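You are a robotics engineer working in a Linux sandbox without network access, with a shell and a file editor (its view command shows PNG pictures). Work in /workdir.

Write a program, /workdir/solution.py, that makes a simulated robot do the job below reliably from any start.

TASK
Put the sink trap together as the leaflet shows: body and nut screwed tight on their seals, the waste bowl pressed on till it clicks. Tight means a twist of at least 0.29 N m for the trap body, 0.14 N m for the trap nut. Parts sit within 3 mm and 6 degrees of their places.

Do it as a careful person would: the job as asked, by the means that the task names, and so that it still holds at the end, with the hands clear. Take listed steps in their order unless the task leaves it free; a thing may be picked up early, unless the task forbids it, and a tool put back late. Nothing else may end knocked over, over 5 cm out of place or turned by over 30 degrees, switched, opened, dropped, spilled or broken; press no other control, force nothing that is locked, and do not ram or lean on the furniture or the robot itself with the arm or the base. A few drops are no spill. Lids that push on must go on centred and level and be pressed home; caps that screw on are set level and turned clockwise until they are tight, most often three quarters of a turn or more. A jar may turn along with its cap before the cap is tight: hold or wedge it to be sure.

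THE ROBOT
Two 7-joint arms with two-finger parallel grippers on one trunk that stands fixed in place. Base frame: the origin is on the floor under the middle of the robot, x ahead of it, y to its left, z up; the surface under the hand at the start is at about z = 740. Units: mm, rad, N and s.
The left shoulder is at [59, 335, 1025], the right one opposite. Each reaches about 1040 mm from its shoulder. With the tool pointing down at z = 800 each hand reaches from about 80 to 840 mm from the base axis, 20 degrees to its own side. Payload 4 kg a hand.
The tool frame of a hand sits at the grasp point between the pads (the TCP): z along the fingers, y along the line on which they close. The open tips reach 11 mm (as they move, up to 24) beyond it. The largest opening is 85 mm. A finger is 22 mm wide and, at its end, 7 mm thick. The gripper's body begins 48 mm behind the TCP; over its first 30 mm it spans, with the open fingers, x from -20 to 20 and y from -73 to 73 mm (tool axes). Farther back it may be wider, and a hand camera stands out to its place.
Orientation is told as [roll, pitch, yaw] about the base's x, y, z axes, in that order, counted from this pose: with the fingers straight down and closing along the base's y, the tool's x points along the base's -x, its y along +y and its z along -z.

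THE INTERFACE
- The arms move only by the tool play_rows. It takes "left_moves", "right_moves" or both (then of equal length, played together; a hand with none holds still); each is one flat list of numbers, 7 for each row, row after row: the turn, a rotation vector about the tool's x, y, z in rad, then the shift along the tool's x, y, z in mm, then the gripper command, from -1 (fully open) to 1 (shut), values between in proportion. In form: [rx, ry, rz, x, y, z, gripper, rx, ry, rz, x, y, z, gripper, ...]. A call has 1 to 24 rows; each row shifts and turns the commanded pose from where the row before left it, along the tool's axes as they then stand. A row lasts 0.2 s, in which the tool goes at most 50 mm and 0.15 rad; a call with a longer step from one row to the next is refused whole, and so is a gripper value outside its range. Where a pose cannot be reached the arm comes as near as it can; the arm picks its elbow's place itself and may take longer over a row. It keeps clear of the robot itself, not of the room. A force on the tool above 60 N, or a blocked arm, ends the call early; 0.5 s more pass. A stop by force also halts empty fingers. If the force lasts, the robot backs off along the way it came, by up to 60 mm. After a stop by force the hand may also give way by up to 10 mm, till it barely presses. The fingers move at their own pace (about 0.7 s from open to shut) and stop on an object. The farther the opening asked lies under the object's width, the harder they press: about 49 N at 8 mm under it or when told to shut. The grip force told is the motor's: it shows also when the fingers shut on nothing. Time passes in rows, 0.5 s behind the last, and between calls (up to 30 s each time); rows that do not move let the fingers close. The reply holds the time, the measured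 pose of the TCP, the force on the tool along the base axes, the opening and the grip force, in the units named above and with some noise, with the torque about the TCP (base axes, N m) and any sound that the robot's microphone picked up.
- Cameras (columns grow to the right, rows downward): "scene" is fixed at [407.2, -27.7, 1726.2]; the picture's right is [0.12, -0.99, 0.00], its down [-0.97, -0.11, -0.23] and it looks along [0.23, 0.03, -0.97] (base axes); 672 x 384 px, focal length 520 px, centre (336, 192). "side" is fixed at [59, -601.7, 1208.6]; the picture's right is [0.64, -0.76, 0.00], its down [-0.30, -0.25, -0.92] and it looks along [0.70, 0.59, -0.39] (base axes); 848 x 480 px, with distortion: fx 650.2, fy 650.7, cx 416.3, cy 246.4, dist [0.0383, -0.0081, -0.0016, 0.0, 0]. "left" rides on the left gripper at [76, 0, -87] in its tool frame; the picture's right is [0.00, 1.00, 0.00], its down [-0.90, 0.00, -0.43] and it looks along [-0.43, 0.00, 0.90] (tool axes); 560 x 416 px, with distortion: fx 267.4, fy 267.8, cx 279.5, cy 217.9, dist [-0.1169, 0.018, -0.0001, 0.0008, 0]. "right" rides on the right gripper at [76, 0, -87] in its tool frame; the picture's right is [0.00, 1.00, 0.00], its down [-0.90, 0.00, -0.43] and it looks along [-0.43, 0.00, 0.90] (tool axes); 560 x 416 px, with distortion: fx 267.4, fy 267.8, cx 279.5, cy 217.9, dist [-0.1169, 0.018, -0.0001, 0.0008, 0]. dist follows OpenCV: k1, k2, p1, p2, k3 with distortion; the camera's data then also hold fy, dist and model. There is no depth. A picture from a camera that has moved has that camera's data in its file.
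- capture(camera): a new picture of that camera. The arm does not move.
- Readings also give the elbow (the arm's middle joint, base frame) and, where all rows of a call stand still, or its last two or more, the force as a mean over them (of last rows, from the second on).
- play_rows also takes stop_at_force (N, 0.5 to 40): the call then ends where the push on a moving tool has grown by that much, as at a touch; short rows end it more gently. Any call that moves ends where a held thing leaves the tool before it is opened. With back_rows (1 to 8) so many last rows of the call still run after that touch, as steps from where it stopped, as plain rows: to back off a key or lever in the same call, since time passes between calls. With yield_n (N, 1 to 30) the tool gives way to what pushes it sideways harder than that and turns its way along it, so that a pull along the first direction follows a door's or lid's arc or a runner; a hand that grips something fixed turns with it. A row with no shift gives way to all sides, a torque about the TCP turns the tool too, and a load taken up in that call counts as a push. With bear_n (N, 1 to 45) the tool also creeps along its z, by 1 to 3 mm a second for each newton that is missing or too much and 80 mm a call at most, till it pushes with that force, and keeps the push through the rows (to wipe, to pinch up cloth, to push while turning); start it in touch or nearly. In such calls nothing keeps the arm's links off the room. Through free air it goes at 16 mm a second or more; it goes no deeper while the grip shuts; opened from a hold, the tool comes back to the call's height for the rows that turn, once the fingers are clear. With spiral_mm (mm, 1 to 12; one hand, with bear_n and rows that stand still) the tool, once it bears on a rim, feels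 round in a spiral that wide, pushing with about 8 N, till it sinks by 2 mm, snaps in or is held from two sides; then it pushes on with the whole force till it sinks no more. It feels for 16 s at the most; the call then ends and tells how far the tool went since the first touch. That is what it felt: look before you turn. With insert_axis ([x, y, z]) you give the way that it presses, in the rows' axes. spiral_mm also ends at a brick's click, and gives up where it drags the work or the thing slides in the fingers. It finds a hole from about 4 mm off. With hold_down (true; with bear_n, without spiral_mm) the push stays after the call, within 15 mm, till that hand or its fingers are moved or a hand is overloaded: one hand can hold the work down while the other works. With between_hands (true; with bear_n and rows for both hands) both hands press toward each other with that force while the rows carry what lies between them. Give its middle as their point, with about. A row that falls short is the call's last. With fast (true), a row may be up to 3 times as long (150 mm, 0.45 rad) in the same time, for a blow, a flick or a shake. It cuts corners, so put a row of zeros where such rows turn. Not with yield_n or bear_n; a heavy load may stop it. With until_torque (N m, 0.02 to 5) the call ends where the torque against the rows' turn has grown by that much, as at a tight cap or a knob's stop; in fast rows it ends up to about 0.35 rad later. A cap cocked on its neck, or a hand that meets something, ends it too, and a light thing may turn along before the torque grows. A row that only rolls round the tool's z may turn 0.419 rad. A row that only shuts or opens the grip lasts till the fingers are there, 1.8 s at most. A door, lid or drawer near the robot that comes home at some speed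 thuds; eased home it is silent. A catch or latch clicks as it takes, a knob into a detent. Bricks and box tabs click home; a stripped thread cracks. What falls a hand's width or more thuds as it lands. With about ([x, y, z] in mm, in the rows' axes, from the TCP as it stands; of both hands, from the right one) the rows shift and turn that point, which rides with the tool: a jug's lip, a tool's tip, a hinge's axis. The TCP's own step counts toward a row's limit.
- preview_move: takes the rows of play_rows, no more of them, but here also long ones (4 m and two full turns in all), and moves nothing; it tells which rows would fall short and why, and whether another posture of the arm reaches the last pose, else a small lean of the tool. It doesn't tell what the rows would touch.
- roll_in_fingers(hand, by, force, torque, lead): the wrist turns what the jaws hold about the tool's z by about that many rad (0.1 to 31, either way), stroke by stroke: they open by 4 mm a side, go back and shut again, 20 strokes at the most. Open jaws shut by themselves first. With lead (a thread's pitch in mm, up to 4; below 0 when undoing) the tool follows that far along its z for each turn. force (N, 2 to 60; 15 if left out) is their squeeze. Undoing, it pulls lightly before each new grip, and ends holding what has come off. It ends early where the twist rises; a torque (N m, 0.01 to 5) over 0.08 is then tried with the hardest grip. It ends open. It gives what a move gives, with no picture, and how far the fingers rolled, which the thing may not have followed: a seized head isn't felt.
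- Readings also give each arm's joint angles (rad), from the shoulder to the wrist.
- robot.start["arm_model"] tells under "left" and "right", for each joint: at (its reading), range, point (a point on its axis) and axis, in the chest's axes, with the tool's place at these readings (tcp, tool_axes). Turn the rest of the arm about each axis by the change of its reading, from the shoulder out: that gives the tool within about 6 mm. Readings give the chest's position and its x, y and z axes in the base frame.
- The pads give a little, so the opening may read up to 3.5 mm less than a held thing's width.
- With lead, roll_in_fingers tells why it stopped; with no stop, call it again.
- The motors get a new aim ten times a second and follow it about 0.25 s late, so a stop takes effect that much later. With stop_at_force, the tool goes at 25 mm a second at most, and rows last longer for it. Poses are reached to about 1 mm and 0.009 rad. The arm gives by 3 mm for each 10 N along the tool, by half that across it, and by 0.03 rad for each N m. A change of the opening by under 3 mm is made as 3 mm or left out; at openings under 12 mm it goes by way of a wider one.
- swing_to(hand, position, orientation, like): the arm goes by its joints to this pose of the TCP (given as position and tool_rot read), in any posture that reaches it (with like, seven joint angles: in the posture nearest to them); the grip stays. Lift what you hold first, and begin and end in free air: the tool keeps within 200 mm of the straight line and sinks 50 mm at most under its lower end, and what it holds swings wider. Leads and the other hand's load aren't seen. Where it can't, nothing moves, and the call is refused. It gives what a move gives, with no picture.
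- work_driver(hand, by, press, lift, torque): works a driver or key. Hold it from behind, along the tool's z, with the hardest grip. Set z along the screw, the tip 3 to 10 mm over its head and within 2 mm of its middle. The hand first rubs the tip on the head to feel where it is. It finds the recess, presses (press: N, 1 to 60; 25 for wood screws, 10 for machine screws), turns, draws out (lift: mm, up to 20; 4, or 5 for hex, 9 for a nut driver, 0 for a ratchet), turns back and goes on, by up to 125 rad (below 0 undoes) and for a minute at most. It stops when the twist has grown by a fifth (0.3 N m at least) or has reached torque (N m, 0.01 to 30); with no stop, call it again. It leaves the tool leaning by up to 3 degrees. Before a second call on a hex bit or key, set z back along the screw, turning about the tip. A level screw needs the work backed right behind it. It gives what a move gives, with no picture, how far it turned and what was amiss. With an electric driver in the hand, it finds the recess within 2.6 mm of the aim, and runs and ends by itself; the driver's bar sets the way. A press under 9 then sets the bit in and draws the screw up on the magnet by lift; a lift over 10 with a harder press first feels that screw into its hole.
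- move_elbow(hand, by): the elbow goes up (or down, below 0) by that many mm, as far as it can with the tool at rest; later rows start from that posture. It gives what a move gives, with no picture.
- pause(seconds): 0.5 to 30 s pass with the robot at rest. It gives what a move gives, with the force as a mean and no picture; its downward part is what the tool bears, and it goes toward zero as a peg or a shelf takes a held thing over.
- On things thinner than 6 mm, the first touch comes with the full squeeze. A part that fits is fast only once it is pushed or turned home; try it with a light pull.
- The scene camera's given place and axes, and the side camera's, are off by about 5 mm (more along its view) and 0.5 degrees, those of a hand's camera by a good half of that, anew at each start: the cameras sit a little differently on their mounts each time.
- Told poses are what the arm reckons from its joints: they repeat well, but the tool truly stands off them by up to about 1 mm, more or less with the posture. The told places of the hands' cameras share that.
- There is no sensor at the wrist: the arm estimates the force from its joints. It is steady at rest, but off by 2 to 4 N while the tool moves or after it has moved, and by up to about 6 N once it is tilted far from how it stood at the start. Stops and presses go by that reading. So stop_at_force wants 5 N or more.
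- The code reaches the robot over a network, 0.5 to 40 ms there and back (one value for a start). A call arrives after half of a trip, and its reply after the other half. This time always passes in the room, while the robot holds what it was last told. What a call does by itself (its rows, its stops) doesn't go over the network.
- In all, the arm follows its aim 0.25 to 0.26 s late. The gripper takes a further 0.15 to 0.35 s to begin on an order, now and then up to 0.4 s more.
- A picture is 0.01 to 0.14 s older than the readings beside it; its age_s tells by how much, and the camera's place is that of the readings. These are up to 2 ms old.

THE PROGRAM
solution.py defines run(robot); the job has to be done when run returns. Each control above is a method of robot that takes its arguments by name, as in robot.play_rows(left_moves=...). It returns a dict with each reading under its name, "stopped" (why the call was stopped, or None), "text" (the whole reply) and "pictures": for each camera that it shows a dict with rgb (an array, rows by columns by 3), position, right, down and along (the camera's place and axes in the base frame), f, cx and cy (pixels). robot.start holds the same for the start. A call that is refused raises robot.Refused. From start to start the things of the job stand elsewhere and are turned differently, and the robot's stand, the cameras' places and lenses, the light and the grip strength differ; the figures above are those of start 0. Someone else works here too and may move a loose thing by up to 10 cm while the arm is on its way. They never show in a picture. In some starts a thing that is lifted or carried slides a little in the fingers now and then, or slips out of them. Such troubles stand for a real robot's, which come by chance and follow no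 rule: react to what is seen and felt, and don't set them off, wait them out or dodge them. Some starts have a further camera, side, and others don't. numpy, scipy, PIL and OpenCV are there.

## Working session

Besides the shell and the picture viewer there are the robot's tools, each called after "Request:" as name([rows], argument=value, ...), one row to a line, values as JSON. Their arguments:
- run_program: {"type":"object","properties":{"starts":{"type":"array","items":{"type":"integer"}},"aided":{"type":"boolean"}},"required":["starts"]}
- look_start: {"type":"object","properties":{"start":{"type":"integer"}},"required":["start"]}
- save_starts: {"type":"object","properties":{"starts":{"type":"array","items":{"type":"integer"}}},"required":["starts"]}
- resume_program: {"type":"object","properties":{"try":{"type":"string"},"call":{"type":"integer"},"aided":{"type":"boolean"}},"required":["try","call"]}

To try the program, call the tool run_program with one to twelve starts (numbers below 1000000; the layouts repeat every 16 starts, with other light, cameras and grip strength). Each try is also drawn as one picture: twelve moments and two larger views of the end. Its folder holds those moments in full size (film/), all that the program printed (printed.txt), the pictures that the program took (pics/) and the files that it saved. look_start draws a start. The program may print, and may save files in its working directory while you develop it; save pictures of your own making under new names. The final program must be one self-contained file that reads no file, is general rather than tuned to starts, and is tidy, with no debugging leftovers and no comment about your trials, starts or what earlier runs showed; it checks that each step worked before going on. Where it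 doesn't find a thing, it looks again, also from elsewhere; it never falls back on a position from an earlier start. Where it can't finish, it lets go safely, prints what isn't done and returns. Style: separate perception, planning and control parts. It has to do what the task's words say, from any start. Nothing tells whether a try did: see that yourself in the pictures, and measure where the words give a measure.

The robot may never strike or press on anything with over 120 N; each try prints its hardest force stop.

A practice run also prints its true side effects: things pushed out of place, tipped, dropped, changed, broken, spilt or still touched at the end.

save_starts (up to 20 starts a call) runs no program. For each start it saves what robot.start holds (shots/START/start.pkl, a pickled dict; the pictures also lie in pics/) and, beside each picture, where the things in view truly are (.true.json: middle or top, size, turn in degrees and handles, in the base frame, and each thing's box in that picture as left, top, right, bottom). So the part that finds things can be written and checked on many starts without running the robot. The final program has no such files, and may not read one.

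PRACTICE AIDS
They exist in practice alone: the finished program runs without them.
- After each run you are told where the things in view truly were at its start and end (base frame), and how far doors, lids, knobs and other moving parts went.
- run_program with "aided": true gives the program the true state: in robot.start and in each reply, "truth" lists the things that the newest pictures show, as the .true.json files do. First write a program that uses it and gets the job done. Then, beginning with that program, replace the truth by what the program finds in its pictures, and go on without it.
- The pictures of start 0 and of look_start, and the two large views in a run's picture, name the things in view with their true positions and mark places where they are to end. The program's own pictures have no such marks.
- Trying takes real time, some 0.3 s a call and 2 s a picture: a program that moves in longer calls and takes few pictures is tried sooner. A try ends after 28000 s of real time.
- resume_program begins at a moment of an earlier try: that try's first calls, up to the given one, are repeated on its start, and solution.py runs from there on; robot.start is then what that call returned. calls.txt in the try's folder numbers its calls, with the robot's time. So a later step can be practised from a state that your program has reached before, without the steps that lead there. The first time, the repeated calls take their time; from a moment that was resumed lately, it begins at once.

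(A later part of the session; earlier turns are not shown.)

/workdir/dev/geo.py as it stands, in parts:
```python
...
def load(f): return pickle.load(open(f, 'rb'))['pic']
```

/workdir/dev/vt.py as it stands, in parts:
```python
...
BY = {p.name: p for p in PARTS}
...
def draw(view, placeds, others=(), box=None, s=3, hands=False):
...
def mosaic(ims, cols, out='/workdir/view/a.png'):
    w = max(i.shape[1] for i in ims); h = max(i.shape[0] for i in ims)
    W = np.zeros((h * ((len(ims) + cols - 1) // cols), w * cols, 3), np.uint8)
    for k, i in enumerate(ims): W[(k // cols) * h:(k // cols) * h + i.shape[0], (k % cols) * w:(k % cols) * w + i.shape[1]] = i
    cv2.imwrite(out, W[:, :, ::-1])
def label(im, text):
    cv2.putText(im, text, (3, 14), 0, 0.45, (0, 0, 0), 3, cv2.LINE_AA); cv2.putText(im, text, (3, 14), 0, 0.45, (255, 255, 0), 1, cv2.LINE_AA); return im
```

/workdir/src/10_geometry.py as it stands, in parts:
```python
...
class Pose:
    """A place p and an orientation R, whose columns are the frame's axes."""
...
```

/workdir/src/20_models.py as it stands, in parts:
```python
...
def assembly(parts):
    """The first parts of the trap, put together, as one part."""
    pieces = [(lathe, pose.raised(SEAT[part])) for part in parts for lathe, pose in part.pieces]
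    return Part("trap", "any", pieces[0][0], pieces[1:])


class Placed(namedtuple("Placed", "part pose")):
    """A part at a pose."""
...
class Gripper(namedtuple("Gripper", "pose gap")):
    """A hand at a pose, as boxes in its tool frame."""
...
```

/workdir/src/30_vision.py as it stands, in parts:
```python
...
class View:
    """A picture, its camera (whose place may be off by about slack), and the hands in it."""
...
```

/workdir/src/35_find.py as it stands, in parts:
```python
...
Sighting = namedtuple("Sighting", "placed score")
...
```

```bash
cd /workdir; cut -c1-260 runs/034_start5/printed.txt; sed -n '1,$p' runs/034_start5/moves.txt | sed 's/ j\[.*//' | cut -c1-190 | sed -n '25,120p'
```

```text
[225  322.2] ===== fit_pipe
[229  327.8]   find_near 229l 0.1s: pipe 0.75 [701.4 160.8 743.2] tilt0.0 err[ 1.4 -0.2 -0.9] tt0
[232  329.7]   find_near 232l 0.1s: pipe 0.73 [701.3 160.8 743.4] tilt0.0 err[ 1.3 -0.2 -0.7] tt0
[238  336.7]   d_in_hand 238l 0.1s: pipe 0.68 [702.9 160.7 760. ] tilt0.2 err[ 2.1 -0.3 -2.1] tt0
[241  341.9]   _and_load 240l,241r 0.4s: trap 0.67 [422.   -0.5 739.9] tilt0.0 sp-90 err[-0.   0.5 -0.1] tt0 || pipe 0.66 [420.   -1.7 874. ] tilt0.5 err[-0.3  0.   0.9] tt0
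[250  347.8]   _and_load 249l,250r 0.4s: trap 0.65 [422.2  -0.1 739.9] tilt0.0 sp-90 err[ 0.2  0.9 -0.1] tt0 || pipe 0.70 [422.4  -0.3 857.7] tilt0.1 err[0.4 0.7 0.6] tt0
[255  356.6]   and_rider 254l,255r 0.4s: trap 0.65 [422.   -1.1 739.9] tilt0.0 sp-90 err[-0.  -0.1 -0.1] tt0 || pipe 0.71 [422.1  -1.3 811.8] tilt0.0 err[ 0.1 -0.3  0.7] tt0
[256  358.0] ===== fit_pipe_seal
[259  362.9]   find_near 259l 0.1s: seal 0.87 [593.  263.3 752.5] tilt0.0 err[1.  0.3 0.3] tt0
[262  368.2]   find_near 262l 0.0s: seal 0.79 [592.7 263.3 752.3] tilt0.0 err[0.7 0.3 0.1] tt0
[268  374.0]   d_in_hand 268l 0.1s: seal 0.82 [593.9 263.5 763.1] tilt1.8 err[ 0.8  0.5 -1.1] tt0
[272  383.0]   _and_load 271l,272r 0.7s: trap 0.66 [422.4  -0.4 739.9] tilt0.0 sp-90 err[ 0.4  0.6 -0.1] tt0 || seal 0.58 [421.6  -1.2 928.8] tilt1.4 err[ 0.7 -0.2 -0.4] tt2
[276  385.4]   _and_load 275l,276r 0.5s: trap 0.67 [422.4  -0.5 739.9] tilt0.0 sp-90 err[ 0.4  0.5 -0.1] tt0 || seal 0.64 [422.5  -0.3 918.6] tilt0.7 err[ 0.6  0.7 -0.6] tt0
[281  390.7]   and_rider 280l,281r 0.6s: trap 0.68 [422.   -0.8 739.9] tilt0.0 sp-90 err[-0.   0.2 -0.1] tt0 || seal 0.71 [421.4  -1.  909.6] tilt0.4 err[-0.6 -0.  -0.6] tt1
[290  404.0]   and_rider 289l,290r 0.7s: trap 0.61 [422.5   0.3 740. ] tilt0.0 sp-90 err[0.5 1.3 0. ] tt0 || seal 0.65 [423.1   0.3 888.7] tilt1.7 err[ 1.   1.2 -0.5] tt0
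[299  419.5]   and_rider 298l,299r 0.6s: trap 0.69 [422.9  -1.1 740. ] tilt0.0 sp-90 err[ 0.9 -0.1  0. ] tt0 || seal 0.75 [423.4  -1.1 854.5] tilt1.5 err[ 0.4 -0.  -0.7] tt0
[300  421.1] ===== fit_nut
[307  436.7]   find_near 307l 0.3s: trap 0.63 [422.4  -0.3 740.1] tilt0.0 sp-90 err[0.4 0.7 0.1] tt0
[315  448.5]   find_near 315r 0.1s: nut 0.79 [ 591.9 -199.9  743.1] tilt0.0 err[ 0.9 -0.9 -1. ] tt0
[318  453.4]   find_near 318r 0.1s: nut 0.75 [ 591.6 -200.1  743.7] tilt0.0 err[ 0.6 -1.1 -0.4] tt0
[324  460.2]   d_in_hand 324r 0.1s: nut 0.70 [ 591.4 -201.6  761.7] tilt0.4 err[ 1.4 -0.5 -0.4] tt0
[327  465.2]   _and_load 326r,327l 0.5s: trap 0.58 [424.3  -2.  740.1] tilt0.0 sp-90 err[ 1.3 -1.   0.1] tt0 || nut 0.66 [421.9  -0.5 927. ] tilt0.3 err[ 0.9 -0.5 -0.1] tt0
[332  468.3]   _and_load 331r,332l 0.5s: trap 0.57 [424.1  -2.4 740. ] tilt0.0 sp-90 err[ 1.1 -1.4  0. ] tt0 || nut 0.64 [423.9  -2.7 915. ] tilt0.2 err[ 0.9 -0.7 -0.1] tt0
   ! [336  575.9] roll r n0 {'by': 7.0, 'force': 20, 'lead': 3, 'torque': 0.2} [422.7, -0.8, 873.1] [-0.014, 0.002, -2.648] F[0.1, 1.6, 0.1] T0.0 g73.6 the twist at the wrist rose to the torque asked for fingers rolled: 5.149 | strokes: 4
[337  575.9]   and_rider 337l 0.2s: trap 0.42 [424.1  -6.8 740.4] tilt0.0 sp-90 err[ 1.1 -6.8  0.4] tt0 || nut 0.15 [424.3  -6.7 844. ] tilt0.0 err[ 1.3 -6.7  0.9] tt0
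[337  575.9] TROUBLE the trap nut is not on the trap
Not done: fit_nut: the trap nut is not on the trap
real 597 cpu 8 pics 31
  T trap cup [423.0, 0.0, 767.0] [740.0, 794.0] tilt 0;  T cup seal [424.0, 0.0, 779.0] [776.0, 781.0] tilt 0;  T trap body [423.0, -13.0, 818.0] [781.0, 855.0] tilt 0;  T dip pipe [423.0, 1.0, 861.0] [811.0, 911.0] tilt 0;  T pipe seal [424.0, 0.0, 858.0] [85
[260  363.9] play l n2  [593.0, 263.4, 890.6] [0.005, 0.002, 0.091] F[-0.5, 0.6, 0.3] T0.03 g49.6  
[261  368.2] play l n19 {'stop_at_force': 10.0} [592.9, 263.6, 799.4] [0.004, 0.002, 0.091] F[-0.3, 0.9, 1.2] T0.01 g49.6  
[263  368.9] play l n1  [592.8, 263.6, 799.5] [0.004, 0.002, 0.091] F[-0.3, 0.9, 1.2] T0.03 g49.6  
[264  370.9] play l n7 {'stop_at_force': 7.0} [592.5, 264.0, 769.1] [-0.003, -0.002, 0.089] F[-1.0, 0.2, 1.0] T0.11 g49.6  
[265  371.6] play l n1  [592.8, 264.0, 769.3] [-0.003, -0.002, 0.089] F[-1.0, 0.3, 1.1] T0.1 g49.6  
[266  372.7] play l n1  [592.7, 262.9, 769.2] [-0.003, -0.002, 0.089] F[-0.7, 0.0, 0.7] T0.06 g38.7  
[267  374.0] play l n4  [593.0, 263.4, 780.5] [-0.005, -0.002, 0.089] F[-0.5, 0.3, -0.9] T-0.15 g38.7  
[269  378.6] play l n20  [476.6, 83.1, 799.3] [-0.01, 0.017, 0.032] F[-1.5, 0.1, -0.8] T-0.04 g38.7  
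[270  383.0] play l n19  [421.6, -1.4, 946.1] [-0.005, 0.025, 0.0] F[-0.2, 1.7, 0.2] T-0.05 g38.7  
[273  384.7] play l n3  [421.1, -0.2, 934.4] [-0.002, 0.005, 0.0] F[-0.9, 0.6, 0.7] T0.15 g38.7  
[274  385.4] play l n1  [422.1, -0.8, 935.8] [-0.002, 0.005, 0.0] F[-0.8, 0.1, -0.4] T0.21 g38.7  
[277  388.2] play l n9 {'stop_at_force': 7.0} [421.7, -0.1, 922.5] [-0.002, 0.007, 0.0] F[-1.4, 1.3, 0.4] T0.08 g39.0  
[278  389.4] play l n1  [421.6, -0.1, 922.5] [-0.004, -0.002, 0.0] F[-0.9, 1.7, 0.1] T-0.01 g48.6  
[279  390.7] play l n4  [422.0, -0.3, 953.0] [-0.004, -0.002, 0.0] F[0.0, 1.1, -0.3] T-0.09 g48.6  
[282  392.4] play l n1  [422.0, -0.2, 953.1] [-0.004, -0.002, 0.0] F[0.0, 1.1, -0.4] T-0.09 g33.9  
[283  393.6] play l n3  [422.0, -0.6, 942.7] [-0.002, 0.007, 0.0] F[-1.0, 1.2, 0.6] T-0.05 g33.9  
[284  396.7] play l n24 {'stop_at_force': 24.0} [422.5, -2.2, 925.9] [0.004, 0.002, 0.004] F[-0.6, -1.3, 1.5] T0.07 g33.6 stopped in row 13 (left hand): the force on the tool changed by as m
[285  400.3] play l n15 {'bear_n': 24.0} [422.9, -1.6, 918.9] [0.0, 0.0, 0.0] F[-3.3, 3.7, 22.2] T0.06 g31.7  
[286  401.2] play l n2  [422.5, -1.4, 918.8] [0.0, -0.002, 0.0] F[-2.2, 2.3, 12.8] T0.08 g32.0  
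[287  402.7] play l n1  [422.4, -1.2, 918.8] [0.002, -0.002, 0.0] F[-1.9, 0.2, 0.2] T0.05 g45.4  
[288  404.0] play l n3  [421.8, -1.0, 950.0] [0.002, 0.005, -0.002] F[-0.8, 0.6, -0.4] T-0.01 g45.4  
[291  405.8] play l n1  [421.9, -0.7, 949.7] [0.002, 0.005, -0.002] F[-0.8, 0.6, -0.3] T-0.02 g33.6  
[292  406.9] play l n3  [422.2, 0.3, 937.6] [0.0, -0.003, -0.002] F[-0.7, 0.9, 0.5] T0.05 g33.6  
[293  412.2] play l n24 {'stop_at_force': 24.0} [422.7, -0.6, 891.6] [-0.004, -0.009, -0.002] F[-4.3, 3.0, 17.6] T0.09 g34.6  
[294  415.7] play l n15 {'bear_n': 24.0} [423.0, -0.8, 883.7] [-0.002, -0.012, -0.002] F[-3.1, 3.0, 24.2] T0.11 g34.9  
[295  416.6] play l n2  [423.2, -0.5, 884.0] [-0.004, -0.007, -0.003] F[-1.8, 0.6, 12.5] T0.1 g33.9  
[296  418.1] play l n1  [423.6, 0.0, 884.1] [-0.004, -0.007, -0.002] F[-0.8, 0.1, 1.4] T0.09 g45.4  
[297  419.5] play l n4  [422.5, -0.3, 950.4] [-0.002, 0.0, -0.002] F[-1.5, 0.6, -0.2] T0.03 g45.4  
[300  421.1] paus r n0 {'seconds': 0.5} [422.3, -115.1, 830.6] [-0.002, 1.421, -1.574] F[1.9, 2.1, 1.2] T0.32 g85.1  
[301  423.1] play r n7  [420.0, -239.8, 980.5] [-0.005, 1.27, -1.583] F[3.1, 4.0, 0.9] T0.3 g85.1  
[302  426.5] swin r n0  [479.8, -249.1, 1000.0] [-0.004, -0.002, -0.003] F[-1.8, 0.8, -0.2] T-0.02 g85.1  
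[303  429.9] play l n14  [450.2, 249.8, 999.8] [0.0, 0.002, -0.002] F[-1.5, 1.3, -0.9] T-0.05 g45.4  
[304  433.5] swin l n0  [420.0, 239.9, 980.1] [0.012, 1.27, 1.579] F[-0.1, 3.4, 0.9] T0.34 g45.4  
[305  434.8] play l n1  [420.0, 239.8, 980.1] [0.012, 1.27, 1.579] F[-0.1, 3.4, 1.0] T0.35 g85.1  
[306  436.7] play l n7  [423.7, 113.7, 829.7] [-0.05, 1.421, 1.52] F[0.1, 3.1, 0.0] T0.33 g85.1  
[308  438.1] play l n3  [423.1, 77.8, 820.7] [-0.002, 1.524, 1.576] F[0.3, 4.4, 0.8] T0.4 g85.1  
[309  441.6] play l n15 {'stop_at_force': 9.0} [423.4, 7.2, 817.3] [-0.005, 1.522, 1.569] F[1.3, 3.2, 0.9] T0.16 g85.1  
[310  442.3] play l n1  [423.6, 7.6, 817.3] [-0.012, 1.522, 1.564] F[1.2, 3.2, 1.0] T0.17 g85.1  
[311  443.0] play l n1  [422.6, 7.9, 817.6] [-0.01, 1.522, 1.555] F[0.3, 2.7, 1.0] T0.32 g85.1  
[312  444.8] play l n1  [422.6, 8.0, 817.7] [-0.031, 1.522, 1.536] F[0.0, 2.9, 0.9] T0.36 g51.5  
[313  446.0] play r n1  [479.7, -249.4, 999.7] [-0.002, -0.002, 0.004] F[-0.7, 1.2, -1.2] T0.02 g68.5  
[314  448.5] play r n10  [589.3, -201.2, 889.0] [0.0, 0.004, 0.004] F[-1.7, 1.0, 2.3] T0.18 g68.5  
[316  449.3] play r n1  [591.3, -200.0, 890.1] [0.0, 0.002, 0.004] F[-2.6, 1.8, 0.6] T0.08 g68.5  
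[317  453.4] play r n18 {'stop_at_force': 10.0} [591.0, -200.3, 801.2] [0.0, 0.002, -0.004] F[0.6, 1.5, 1.3] T0.14 g68.5  
[319  454.2] play r n1  [591.3, -200.2, 801.6] [0.0, 0.002, -0.006] F[0.6, 1.4, 1.4] T0.14 g68.5  
[320  456.1] play r n7 {'stop_at_force': 7.0} [591.8, -199.3, 771.2] [0.0, 0.002, -0.004] F[-1.0, 0.7, -0.2] T0.22 g68.5  
[321  456.9] play r n1  [591.4, -200.4, 771.4] [0.0, 0.002, -0.006] F[-0.7, 0.8, 0.7] T0.2 g68.5  
[322  458.7] play r n1  [591.6, -200.3, 771.7] [0.0, 0.0, 0.002] F[-0.5, 0.7, 1.6] T0.1 g49.9  
[323  460.2] play r n5  [591.2, -200.8, 789.8] [0.0, 0.0, 0.002] F[-0.8, 0.2, 0.7] T-0.14 g49.9  
[325  465.2] play r n22  [422.0, -0.0, 955.1] [0.005, 0.003, 0.002] F[0.2, -1.2, 0.3] T0.02 g49.9  
[328  466.9] play r n3  [424.6, -2.0, 942.4] [0.005, 0.003, 0.002] F[0.4, 1.2, 1.0] T0.01 g49.9  
[329  467.6] play r n1  [424.2, -1.7, 944.2] [-0.004, 0.005, 0.002] F[-0.3, 1.3, 1.1] T0.06 g49.9  
[330  468.3] play r n1  [424.5, -1.6, 942.8] [-0.003, 0.007, 0.002] F[-0.2, 0.2, 1.2] T0.05 g49.9  
[333  474.2] play r n24 {'stop_at_force': 7.0} [424.1, -1.3, 878.6] [-0.003, 0.005, 0.002] F[0.4, 1.0, 1.9] T0.17 g49.9  
[334  498.2] roll r n0 {'by': 7.0, 'force': 20, 'lead': 3, 'torque': 0.2} [422.9, -1.3, 875.9] [0.0, -0.005, 2.423] F[1.6, 1.1, 2.6] T-0.07 g73.9  fingers rolled: 6.999 | strokes: 3
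[335  533.9] roll r n0 {'by': 7.0, 'force': 20, 'lead': 3, 'torque': 0.2} [422.8, -1.2, 874.7] [-0.003, -0.007, 1.702] F[-0.6, 1.1, -0.5] T-0.02 g73.9  fingers rolled: 6.999 | strokes: 4
[336  575.9] roll r n0 {'by': 7.0, 'force': 20, 'lead': 3, 'torque': 0.2} [422.7, -0.8, 873.1] [-0.014, 0.002, -2.648] F[0.1, 1.6, 0.1] T0.0 g73.6 the twist at the wrist rose to the torque a
```

```bash
cd /workdir; cat >> dev/vt.py <<'EOF'
def loadv(f):
    d = pickle.load(open(f, 'rb'))
    rgb = cv2.imdecode(d['rgb'], cv2.IMREAD_UNCHANGED); p, R = d['camera']
    pic = dict(position=p, right=R[:, 0], down=R[:, 1], along=R[:, 2], f=d['focal'][0], fy=d['focal'][1], cx=d['centre'][0], cy=d['centre'][1], dist=d['dist'], rgb=rgb)
    v = View(pic, [Gripper(Pose(a, b), g) for a, b, g in d['hands']], d['slack']); v.raw = rgb; v.truth = d['truth']; v.tag = os.path.basename(f)[1:-4]
    return v
def loadfits(run):
    out = []; f = open(f'{run}/fits.pkl', 'rb')
    while True:
        try: name, tags, S = pickle.load(f)
        except EOFError: return out
        out.append((name, tags, [Sighting(Placed(BY[n] if isinstance(n, str) else assembly(tuple(BY[q] for q in n)), Pose(p, R)), s) for (n, p, R), s in S]))
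EOF
cat > dev/showfit.py <<'EOF'
"""showfit.py run tag... : pictures with the fits that used them"""
exec(open('/workdir/dev/vt.py').read())
run = glob.glob('/workdir/runs/' + sys.argv[1] + '*')[0]; F = loadfits(run); ims = []
for a in sys.argv[2:]:
    for f in sorted(glob.glob(f'{run}/v{int(a):03d}?.pkl')):
        v = loadv(f); S = [S for n, tags, S in F if v.tag in tags]
        P = [s.placed for s in S[-1]] if S else []
        ims.append(label(draw(v, P, box=(0, 0, 560, 416), s=1.4 if len(sys.argv) < 7 else 1.0), v.tag + ' ' + ' '.join(f'{s.score:.2f}' for s in (S[-1] if S else []))))
mosaic(ims, 2 if len(ims) < 5 else 3)
EOF
python3 dev/showfit.py 034 331 332 337 307
```

```text
(no output)
```

View /workdir/view/a.png

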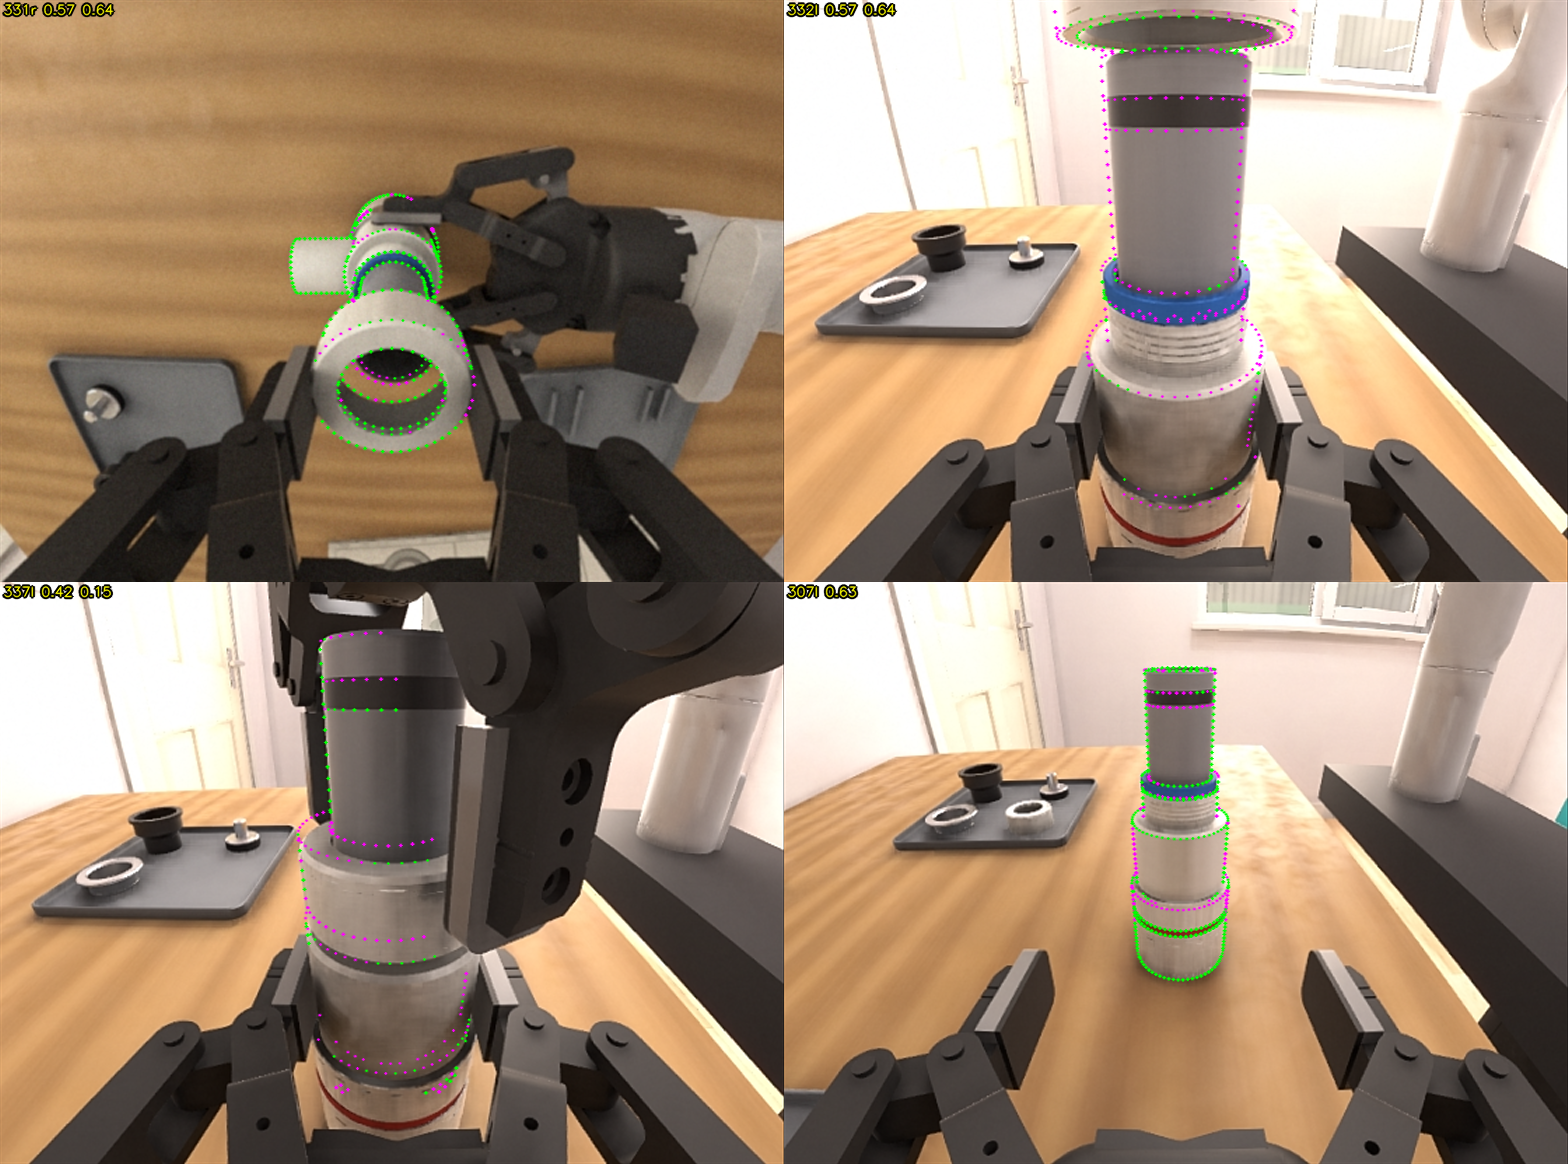

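```bash
cd /workdir; grep -h -i -E "left the tool|slid|slip|thud" runs/*/printed.txt | cut -c1-260 | sort | uniq -c | sort -rn | head -20; for d in 005 006 007 008 009 010 011 014; do echo "== $d"; cut -c1-170 runs/${d}_start3/printed.txt | head -14; done
```

```text
      1 pipe seal wall 779.3 6.7 46.8 [(35, 14, 0.0, None), (37, 14, 0.0, 'stopped in row 1 (left hand): the held thing left the tool; the commanded pose is now the measured one'), (84, 14, 0.0, None), (44, 14, 0.0, None)]
      1 pipe seal wall 777.7 1.7 39.4 [(33, 14, 0.0, 'stopped in row 2 (left hand): the held thing left the tool; the commanded pose is now the measured one'), (85, 14, 0.0, None), (84, 14, 0.0, None), (44, 14, 0.0, None)]
      1 grip left t 176.6 p [204.0, 2.2, 760.2] [0.005, 0.005, -1.287] F [-0.3, -0.5, 0.8] T [0.06, 0.04, 0.1] gap 0.0 20.4  heard: thud, thud
      1 45 t 573.3 [421.2, 0.6, 959.1] [-0.004, -0.007, 0.0] F [-0.3, 0.3, 1.8] T [-0.14, -0.24, 0.0] 45.1 stopped in row 10 (right hand): the held thing left the tool; the commanded pose is now the measured one 
      1    go stopped stopped in row 5 (left hand): the held thing left the tool; the commanded pose is now the measured one
== 005
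right move [ 480. -250.  950.] err [-1.1 -0.2 -0.2] [ 0.006 -0.002  0.002] F [0.4, 1.7, 0.4] None
left move [587. 227. 850.] err [-0.1 -0.3 -0.6] [0.    0.002 0.   ] F [0.0, 0.8, -0.7] None
zero 3.6 [586.8, 227.2, 849.9] [0.0, 0.0, 0.0] 72.4
zero 4.3 [586.8, 227.2, 850.0] [0.0, 0.0, 0.0] 72.4
zero 5.0 [586.8, 227.2, 849.9] [0.0, 0.0, 0.0] 72.4
zero 5.7 [586.8, 227.2, 849.9] [0.0, 0.0, 0.0] 72.4
x+.3 6.4 [586.8, 227.2, 849.9] [0.0, 0.0, 0.0]
x+.3 7.2 [586.8, 227.2, 849.9] [0.0, 0.0, 0.0]
x+.3 7.9 [585.9, 227.6, 850.3] [0.0, 0.0, 0.0]
x+.3 8.6 [585.8, 227.5, 850.2] [0.0, 0.0, 0.0]
x+.3 9.3 [585.8, 227.5, 850.2] [0.0, 0.0, 0.0]
x+.3 10.1 [585.2, 227.2, 850.1] [0.0, -0.002, 0.0]
left move [587. 227. 850.] err [-0.3 -0.1  0. ] [0. 0. 0.] F [-0.7, 0.5, -0.2] None
left move [587. 227. 850.] err [-0.3 -0.1 -0.1] [0. 0. 0.] F [-0.7, 0.4, -0.3] None
== 006
left grip -0.21176470588235285 gap 51.7 force 0.0 [624.9, 40.2, 840.3] [-0.2, -0.2, -3.2] None
left move [625.  40. 822.] err [-0.9 -0.4 -0.7] [-0.     0.003  0.002] F [-0.6, 0.1, -1.4] None
[624.4, 40.0, 820.4] [-0.2, 0.3, -0.1] 51.7 0.0 None {'name': 'cup seal', 'centre': [625.0, 40.0, 792.0], 'size': [58.0, 58.0, 5.0], 'yaw': -90.0, 'tilt': 1, 'foot_top_z'
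[624.7, 40.5, 818.1] [-1.3, -0.1, 0.0] 51.7 0.0 None {'name': 'cup seal', 'centre': [625.0, 40.0, 792.0], 'size': [58.0, 58.0, 5.0], 'yaw': -90.0, 'tilt': 1, 'foot_top_z'
[624.7, 40.6, 816.1] [0.6, 1.9, -0.8] 51.7 0.0 None {'name': 'cup seal', 'centre': [625.0, 40.0, 792.0], 'size': [58.0, 58.0, 5.0], 'yaw': -90.0, 'tilt': 1, 'foot_top_z':
[625.0, 40.1, 815.2] [-0.8, 1.4, 0.7] 51.7 0.6 None {'name': 'cup seal', 'centre': [625.0, 40.0, 792.0], 'size': [58.0, 58.0, 5.0], 'yaw': -90.0, 'tilt': 0, 'foot_top_z':
[625.1, 40.1, 814.8] [-1.5, 1.6, 3.2] 51.7 0.9 None {'name': 'cup seal', 'centre': [625.0, 40.0, 792.0], 'size': [58.0, 58.0, 5.0], 'yaw': -90.0, 'tilt': 0, 'foot_top_z':
[625.4, 40.0, 814.2] [-1.9, 1.4, 5.3] 51.7 1.0 None {'name': 'cup seal', 'centre': [625.0, 39.0, 791.0], 'size': [58.0, 58.0, 5.0], 'yaw': -90.0, 'tilt': 0, 'foot_top_z':
[625.8, 39.6, 812.9] [-1.4, 0.9, 6.4] 51.7 0.6 None {'name': 'cup seal', 'centre': [625.0, 39.0, 790.0], 'size': [58.0, 58.0, 5.0], 'yaw': -90.0, 'tilt': 0, 'foot_top_z':
[625.8, 39.2, 810.8] [-0.9, 0.3, 6.4] 51.7 0.8 None {'name': 'cup seal', 'centre': [625.0, 39.0, 788.0], 'size': [58.0, 58.0, 5.0], 'yaw': -90.0, 'tilt': 0, 'foot_top_z':
[625.9, 39.3, 808.9] [-0.8, -0.1, 6.9] 51.7 0.9 None {'name': 'cup seal', 'centre': [626.0, 39.0, 786.0], 'size': [58.0, 58.0, 5.0], 'yaw': -90.0, 'tilt': 0, 'foot_top_z'
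[626.1, 39.2, 806.9] [-0.5, -0.4, 7.5] 51.7 0.7 None {'name': 'cup seal', 'centre': [626.0, 39.0, 784.0], 'size': [58.0, 58.0, 5.0], 'yaw': -90.0, 'tilt': 0, 'foot_top_z'
[626.3, 38.9, 804.9] [-0.5, 0.5, 7.0] 51.7 1.2 None {'name': 'cup seal', 'centre': [626.0, 38.0, 782.0], 'size': [58.0, 58.0, 5.0], 'yaw': -90.0, 'tilt': 0, 'foot_top_z':
left grip -0.6470588235294117 gap 70.4 force 0.0 [626.1, 39.1, 805.0] [-0.5, 0.0, -0.4] None
== 007
right move [ 560. -120.  900.] err [-0.2  0.3 -0.3] [0.001 0.    0.002] F [-1.0, 1.2, 0.7]  
left move [ 500.  250. 1000.] err [-0.3 -0.1  0.4] [-0.002 -0.006 -0.002] F [0.2, -0.4, -0.7]  
left move [ 560.   140.8 1072.5] err [-38.1  66.9 -45. ] [0.58  0.168 0.329] F [-0.2, -0.2, -0.4]  left hand out of reach, approached as far as the arm can: row 4 (row 4:
right move [ 560. -120.  900.] err [-0.9  0.1 -0.2] [ 0.     0.001 -0.388] F [0.8, 1.2, 1.4]  right hand out of reach, approached as far as the arm can: row 10 (row 10: j
grip right t 9.1 p [559.1, -119.8, 899.7] [0.001, 0.0, 1.183] F [0.6, 0.7, 1.4] T [-0.23, 0.13, 0.1] gap 85.3 0.1  
grip right t 10.7 p [559.1, -119.8, 899.7] [0.001, 0.0, 1.183] F [0.7, 0.7, 1.4] T [-0.22, 0.14, 0.1] gap 40.5 0.1  
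t: 10.7
left_position: [521.8, 207.9, 1027.6]
left_tool_rot: [-0.068, -0.37, -1.187]
left_wrist_force: [0.0, -0.1, -0.3]
left_mean force: [0.01, -0.1, -0.35]
left_wrist_torque: [0.12, 0.12, 0.06]
left_finger_gap: 85.3
left_grip_force: 0.1
== 008
left move [ 420.  250. 1000.] err [-0.1  0.2  0.2] [ 0.    -0.002  0.002] F [-0.1, -0.8, 0.2]  
right move [ 700.  -20. 1000.] err [-26.7 -20.8   0.7] [ 0.001 -0.002  0.002] F [-0.3, 1.0, 1.3]  right hand out of reach, approached as far as the arm can: row 6 (row 6:
left move [ 438.6  113.  1146.1] err [-0.4 -0.4 -0.6] [-0.002  0.003 -0.   ] F [-0.9, -1.0, -0.2]  
right move [ 700.  -20. 1000.] err [-26.6 -21.1  -0.1] [-0.001 -0.003  0.001] F [-0.8, 1.4, 0.9]  
right move [ 700.  -20. 1000.] err [-27.2 -20.5   0.6] [ 0.001 -0.004 -0.004] F [-0.2, 2.1, 0.7]  
right move [ 700.  -20. 1000.] err [-27.  -20.4   0.3] [ 0.003 -0.003 -0.006] F [0.6, 0.9, 0.8]  
grip right t 14.4 p [673.1, -40.5, 1000.5] [-0.004, 0.002, 2.738] F [0.5, 0.8, 0.9] T [-0.17, 0.09, -0.05] gap 85.3 0.0  
grip right t 15.7 p [673.1, -40.5, 1000.4] [-0.004, 0.002, 2.738] F [0.5, 0.8, 0.9] T [-0.16, 0.07, -0.07] gap 40.5 0.0  
t: 15.7
left_position: [438.3, 112.7, 1145.5]
left_tool_rot: [-0.005, -1.068, -0.196]
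left_wrist_force: [-0.5, -0.3, -1.3]
left_mean force: [-0.54, -0.32, -1.22]
left_wrist_torque: [0.16, -0.11, 0.4]
== 009
right move [ 450. -300.  950.] err [-0.9 -0.3 -0.4] [ 0.006 -0.002  0.002] F [0.6, 2.6, 1.6]  
left move [625.  40. 860.] err [0.6 0.9 1.2] [0.    0.    0.002] F [-0.9, -0.2, -1.1]  
left move [625.  40. 800.] err [-0.3 -0.5 -0.8] [0. 0. 0.] F [0.4, 0.4, -0.2]  
grip left t 8.1 p [624.6, 39.5, 799.2] [0.0, 0.0, 0.0] F [0.0, 0.1, -0.2] T [0.01, -0.01, 0.01] gap 49.0 25.0  
left move [625.  40. 815.] err [-0.4 -1.7 -1.1] [0. 0. 0.] F [-0.5, 0.6, -1.4]  
left move [480.   0. 815.] err [-0.7 -1.1 -0.1] [ 0.    -0.002  0.   ] F [0.4, 1.0, -0.6]  
left move [480.   0. 803.] err [0.2 0.2 0.4] [0. 0. 0.] F [-1.1, -0.3, -0.2]  
left move [480.   0. 799.] err [0.2 0.1 0.3] [0. 0. 0.] F [-1.1, 0.5, 0.6]  
grip left t 14.6 p [480.2, 0.2, 799.4] [0.0, 0.0, 0.0] F [-1.0, 0.6, 0.5] T [0.02, -0.1, -0.01] gap 72.8 0.1  
left move [480.   0. 860.] err [-0.6  0.8  0.4] [0. 0. 0.] F [0.0, 1.0, -0.1]  
   truth trap cup [481.0, 0.0, 767.0] yaw 70.0 tilt 0 [740.0, 794.0] {}
left move [587. 227. 860.] err [0.1 0.9 0.2] [-0.003  0.     0.   ] F [-1.1, -1.0, -1.3]  
left move [587. 227. 770.] err [0.1 0.4 0.3] [0. 0. 0.] F [-1.0, 0.5, 0.4]  
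grip left t 20.6 p [587.1, 227.4, 770.3] [0.0, 0.0, 0.0] F [-0.9, 0.4, 0.4] T [-0.02, -0.13, 0.07] gap 57.1 0.6  
== 010
cup seal 770 56 [586.8, 227.1, 769.8] 56.8 1.0 -> 56.4 0.0 None [587.0, 227.0, 754.0] 0 [58.0, 58.0, 5.0]
cup seal 768 57 [586.8, 227.3, 768.2] 57.5 0.8 -> 57.5 0.8 None [587.0, 227.0, 779.0] 0 [58.0, 58.0, 5.0]
cup seal 766 57 [586.3, 227.0, 765.8] 57.5 0.6 -> 57.5 0.3 None [588.0, 227.0, 779.0] 0 [58.0, 58.0, 5.0]
cup seal 766 57.5 [587.0, 227.3, 766.2] 58.1 0.6 -> 57.5 0.1 None [587.0, 227.0, 778.0] 0 [58.0, 58.0, 5.0]
cup seal 770 55 [586.4, 227.2, 770.3] 56.1 0.6 -> 55.8 0.1 None [588.0, 227.0, 754.0] 0 [58.0, 58.0, 5.0]
cup seal 772 55 [586.7, 227.0, 772.8] 55.1 0.5 -> 54.7 0.0 None [588.0, 227.0, 754.0] 0 [58.0, 58.0, 5.0]
cup seal 766 53 [587.1, 227.3, 766.9] 53.7 0.3 -> 54.1 1.2 None [588.0, 227.0, 773.0] 0 [58.0, 58.0, 5.0]
pipe seal 770 39 [586.5, 322.9, 771.2] 38.8 0.2 -> 38.8 0.7 None [587.0, 323.0, 780.0] 0 [40.0, 40.0, 6.0]
pipe seal 773 39 [587.1, 323.0, 773.8] 38.8 0.1 -> 38.8 0.1 None [586.0, 323.0, 755.0] 0 [40.0, 40.0, 6.0]
pipe seal 773 38 [586.8, 323.4, 773.7] 38.4 1.2 -> 38.1 0.0 None [586.0, 323.0, 755.0] 0 [40.0, 40.0, 6.0]
pipe seal 770 38 [586.8, 322.9, 771.7] 38.1 0.8 -> 38.1 0.1 None [586.0, 321.0, 755.0] 0 [40.0, 40.0, 6.0]
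pipe seal 775 37 [586.2, 323.0, 775.8] 37.7 1.0 -> 36.7 0.1 None [585.0, 323.0, 755.0] 0 [40.0, 40.0, 6.0]
pipe seal 771 35 [586.2, 323.1, 772.2] 35.7 0.7 -> 35.4 1.2 None [584.0, 323.0, 774.0] 0 [40.0, 40.0, 6.0]
== 011
right move [ 450. -300.  950.] err [-1.  -0.1 -0.4] [ 0.006 -0.002  0.003] F [0.7, 2.2, 1.1]  
left move [625.  40. 860.] err [0.3 0.  1.3] [0.    0.    0.002] F [-1.0, 0.4, -1.0]  
left move [625.  40. 800.] err [0.1 0.4 0.7] [0. 0. 0.] F [-0.5, 0.2, -0.1]  
grip left t 7.9 p [625.1, 40.5, 800.8] [0.0, 0.0, 0.0] F [-0.7, 0.5, 0.1] T [0.04, -0.15, 0.09] gap 49.0 24.9  
left move [625.  40. 815.] err [ 0.  -0.5  0.2] [0. 0. 0.] F [-0.7, 0.1, -1.0]  
left move [480.   0. 815.] err [-0.2  0.6  1.2] [ 0.    -0.002  0.   ] F [0.3, 0.9, -1.5]  
left move [480.   0. 803.] err [ 0.1 -0.   0.7] [0. 0. 0.] F [-1.1, -0.3, -0.2]  
left move [480.   0. 799.] err [ 0.1 -0.1  1.7] [0.    0.    0.002] F [-0.7, 0.5, 4.0]  
grip left t 14.4 p [479.9, 0.3, 799.2] [0.0, 0.0, 0.0] F [-0.4, -0.4, -1.0] T [0.16, -0.08, 0.0] gap 68.7 0.1  
left move [480.   0. 860.] err [ 0.  -0.1  0.7] [-0.002 -0.002 -0.   ] F [-1.2, -0.4, -0.3]  
   truth trap cup [480.0, 0.0, 767.0] yaw 70.0 tilt 0 [740.0, 794.0] {}
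left move [587. 227. 860.] err [ 0.6 -0.3  0.4] [-0.005  0.     0.   ] F [-0.7, -0.9, -1.3]  
left move [587. 227. 766.] err [0.5 0.  0.8] [0. 0. 0.] F [-0.7, -0.2, 0.5]  
grip left t 20.6 p [587.5, 227.0, 766.9] [0.0, 0.0, 0.0] F [-0.7, -0.2, 0.7] T [0.05, -0.08, 0.05] gap 56.8 0.5  
== 014
grip left t 8.4 p [624.9, 39.9, 786.3] [0.0, 0.0, 0.0] F [-0.2, -0.6, -1.7] T [0.1, 0.03, 0.06] gap 58.1 45.6  
   go stopped stopped in row 5 (left hand): the held thing left the tool; the commanded pose is now the measured one
grip left t 14.3 p [419.7, -0.1, 784.6] [0.003, -0.002, 0.0] F [-0.2, -0.4, 0.7] T [0.06, -0.03, 0.02] gap 70.0 0.0  
   truth trap cup [579.0, 32.0, 767.0] yaw 100.0 tilt 0 [740.0, 794.0] {}
w [419.7  -0.1]
grasp at [586.8 226.5 766. ]
grip left t 20.8 p [586.8, 226.9, 766.2] [0.004, -0.002, 0.0] F [-1.2, 0.3, -0.6] T [-0.11, -0.11, 0.01] gap 57.1 0.6  
   truth cup seal [419.0, -1.0, 743.0] yaw -90.0 tilt 0 [740.0, 745.0] {}
   truth trap cup [579.0, 32.0, 767.0] yaw 100.0 tilt 0 [740.0, 794.0] {}
 left t 31.2 p [419.3, -0.2, 812.9] [0.004, -0.002, 0.0] F [-0.7, -0.3, -0.4] T [0.11, -0.17, -0.02] gap 57.1 0.0  
left move [419.5  -0.1 796. ] err [0.4 0.  0. ] [ 0.001  0.    -0.   ] F [-0.1, 0.4, -0.1]  
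 left t 33.5 p [419.9, -0.1, 796.0] [0.005, -0.002, 0.0] F [-0.1, 0.4, -0.1] T [-0.11, 0.0, -0.06] gap 57.1 0.1  
   truth cup seal [419.0, -1.0, 743.0] yaw -90.0 tilt 0 [740.0, 745.0] {}
   truth trap cup [579.0, 32.0, 767.0] yaw 100.0 tilt 0 [740.0, 794.0] {}
```

```bash
cd /workdir; cut -c1-220 runs/010_start3/printed.txt | tail -12; sed -n 1,200p runs/014_start3/printed.txt | cut -c1-200 | sed -n 1,12p; cat dev/e7.py 2>/dev/null | head -50; ls dev
```

```text
cup seal 768 57 [586.8, 227.3, 768.2] 57.5 0.8 -> 57.5 0.8 None [587.0, 227.0, 779.0] 0 [58.0, 58.0, 5.0]
cup seal 766 57 [586.3, 227.0, 765.8] 57.5 0.6 -> 57.5 0.3 None [588.0, 227.0, 779.0] 0 [58.0, 58.0, 5.0]
cup seal 766 57.5 [587.0, 227.3, 766.2] 58.1 0.6 -> 57.5 0.1 None [587.0, 227.0, 778.0] 0 [58.0, 58.0, 5.0]
cup seal 770 55 [586.4, 227.2, 770.3] 56.1 0.6 -> 55.8 0.1 None [588.0, 227.0, 754.0] 0 [58.0, 58.0, 5.0]
cup seal 772 55 [586.7, 227.0, 772.8] 55.1 0.5 -> 54.7 0.0 None [588.0, 227.0, 754.0] 0 [58.0, 58.0, 5.0]
cup seal 766 53 [587.1, 227.3, 766.9] 53.7 0.3 -> 54.1 1.2 None [588.0, 227.0, 773.0] 0 [58.0, 58.0, 5.0]
pipe seal 770 39 [586.5, 322.9, 771.2] 38.8 0.2 -> 38.8 0.7 None [587.0, 323.0, 780.0] 0 [40.0, 40.0, 6.0]
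pipe seal 773 39 [587.1, 323.0, 773.8] 38.8 0.1 -> 38.8 0.1 None [586.0, 323.0, 755.0] 0 [40.0, 40.0, 6.0]
pipe seal 773 38 [586.8, 323.4, 773.7] 38.4 1.2 -> 38.1 0.0 None [586.0, 323.0, 755.0] 0 [40.0, 40.0, 6.0]
pipe seal 770 38 [586.8, 322.9, 771.7] 38.1 0.8 -> 38.1 0.1 None [586.0, 321.0, 755.0] 0 [40.0, 40.0, 6.0]
pipe seal 775 37 [586.2, 323.0, 775.8] 37.7 1.0 -> 36.7 0.1 None [585.0, 323.0, 755.0] 0 [40.0, 40.0, 6.0]
pipe seal 771 35 [586.2, 323.1, 772.2] 35.7 0.7 -> 35.4 1.2 None [584.0, 323.0, 774.0] 0 [40.0, 40.0, 6.0]
grip left t 8.4 p [624.9, 39.9, 786.3] [0.0, 0.0, 0.0] F [-0.2, -0.6, -1.7] T [0.1, 0.03, 0.06] gap 58.1 45.6  
   go stopped stopped in row 5 (left hand): the held thing left the tool; the commanded pose is now the measured one
grip left t 14.3 p [419.7, -0.1, 784.6] [0.003, -0.002, 0.0] F [-0.2, -0.4, 0.7] T [0.06, -0.03, 0.02] gap 70.0 0.0  
   truth trap cup [579.0, 32.0, 767.0] yaw 100.0 tilt 0 [740.0, 794.0] {}
w [419.7  -0.1]
grasp at [586.8 226.5 766. ]
grip left t 20.8 p [586.8, 226.9, 766.2] [0.004, -0.002, 0.0] F [-1.2, 0.3, -0.6] T [-0.11, -0.11, 0.01] gap 57.1 0.6  
   truth cup seal [419.0, -1.0, 743.0] yaw -90.0 tilt 0 [740.0, 745.0] {}
   truth trap cup [579.0, 32.0, 767.0] yaw 100.0 tilt 0 [740.0, 794.0] {}
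 left t 31.2 p [419.3, -0.2, 812.9] [0.004, -0.002, 0.0] F [-0.7, -0.3, -0.4] T [0.11, -0.17, -0.02] gap 57.1 0.0  
left move [419.5  -0.1 796. ] err [0.4 0.  0. ] [ 0.001  0.    -0.   ] F [-0.1, 0.4, -0.1]  
 left t 33.5 p [419.9, -0.1, 796.0] [0.005, -0.002, 0.0] F [-0.1, 0.4, -0.1] T [-0.11, 0.0, -0.06] gap 57.1 0.1  
def run(robot):
    b = Bot(robot)
    h = 'left'
    for name, d, w in (('cup seal', 58, 4.0), ('pipe seal', 40, 3.8)):
        for k, mode in enumerate(('out1', 'out2', 'out.5', 'out1', 'wall', 'wall')):
            b.move(h, list(b.truth[name]['centre'][:2]) + [830], down(0), quiet=True); b.snap(h, 'x')
            c = np.array(b.truth[name]['centre'][:2])
            yaw = np.radians(b.truth['trap body']['yaw'] + 90)
            if mode == 'wall':
                c = c + (d - w) / 2 * np.array([np.sin(yaw), -np.cos(yaw)]); z = 777.0; g0 = 16; g = 0
            else:
                z = 766 if d == 58 else 769; g0 = d + 9; g = d - 0.3 - float(mode[3:])
            b.move(h, [c[0], c[1], z + 15], down(yaw), grip=grip_cmd(g0), quiet=True)
            b.move(h, [c[0], c[1], z], step=8, quiet=True)
            b.grip[h] = grip_cmd(g); r1 = b.play(h, still(b, h, 1))
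            log = []
            for j, dp in enumerate(((0, 0, 8), (0, 0, 60), (-120, -100, 60), (0, 0, 20))):
                rep = b.move(h, np.array([c[0], c[1], z]) + dp, step=4 if j == 0 else 20, quiet=True)
                b.snap(h, f'{name[0]}{k}{j}')
                t = b.truth[name]
                log.append((round(rep['left_position'][2] - t['centre'][2]), t['tilt'], rep['left_finger_gap'], rep['stopped']))
            print(name, mode, r1['left_position'][2], r1['left_finger_gap'], r1['left_grip_force'], log)
            b.move(h, [c[0], c[1], z + 0.5 + min(8, max(0, log[-1][0] - (z - 755)))], step=8, quiet=True)
            b.grip[h] = grip_cmd(g0); b.play(h, still(b, h, 1))
            b.move(h, [c[0], c[1], 830], quiet=True)
ba.py
base.py
build.py
cams.pkl
crop.py
e1.py
e10.py
e11.py
e12.py
e13.py
e14.py
e15.py
e16.py
e17.py
e18.py
e19.py
e2.py
e20.py
e21.py
e22.py
e23.py
e24.py
e3.py
e4.py
e5.py
e6.py
e7.py
e8.py
e9.py
ed.py
geo.py
hook.py
ik.py
last.sh
m1.py
m2.py
m3.py
m4.py
mos.py
showfit.py
t1.py
t2.py
t3.py
t4.py
t5.py
t6.py
t7.py
vt.py
```

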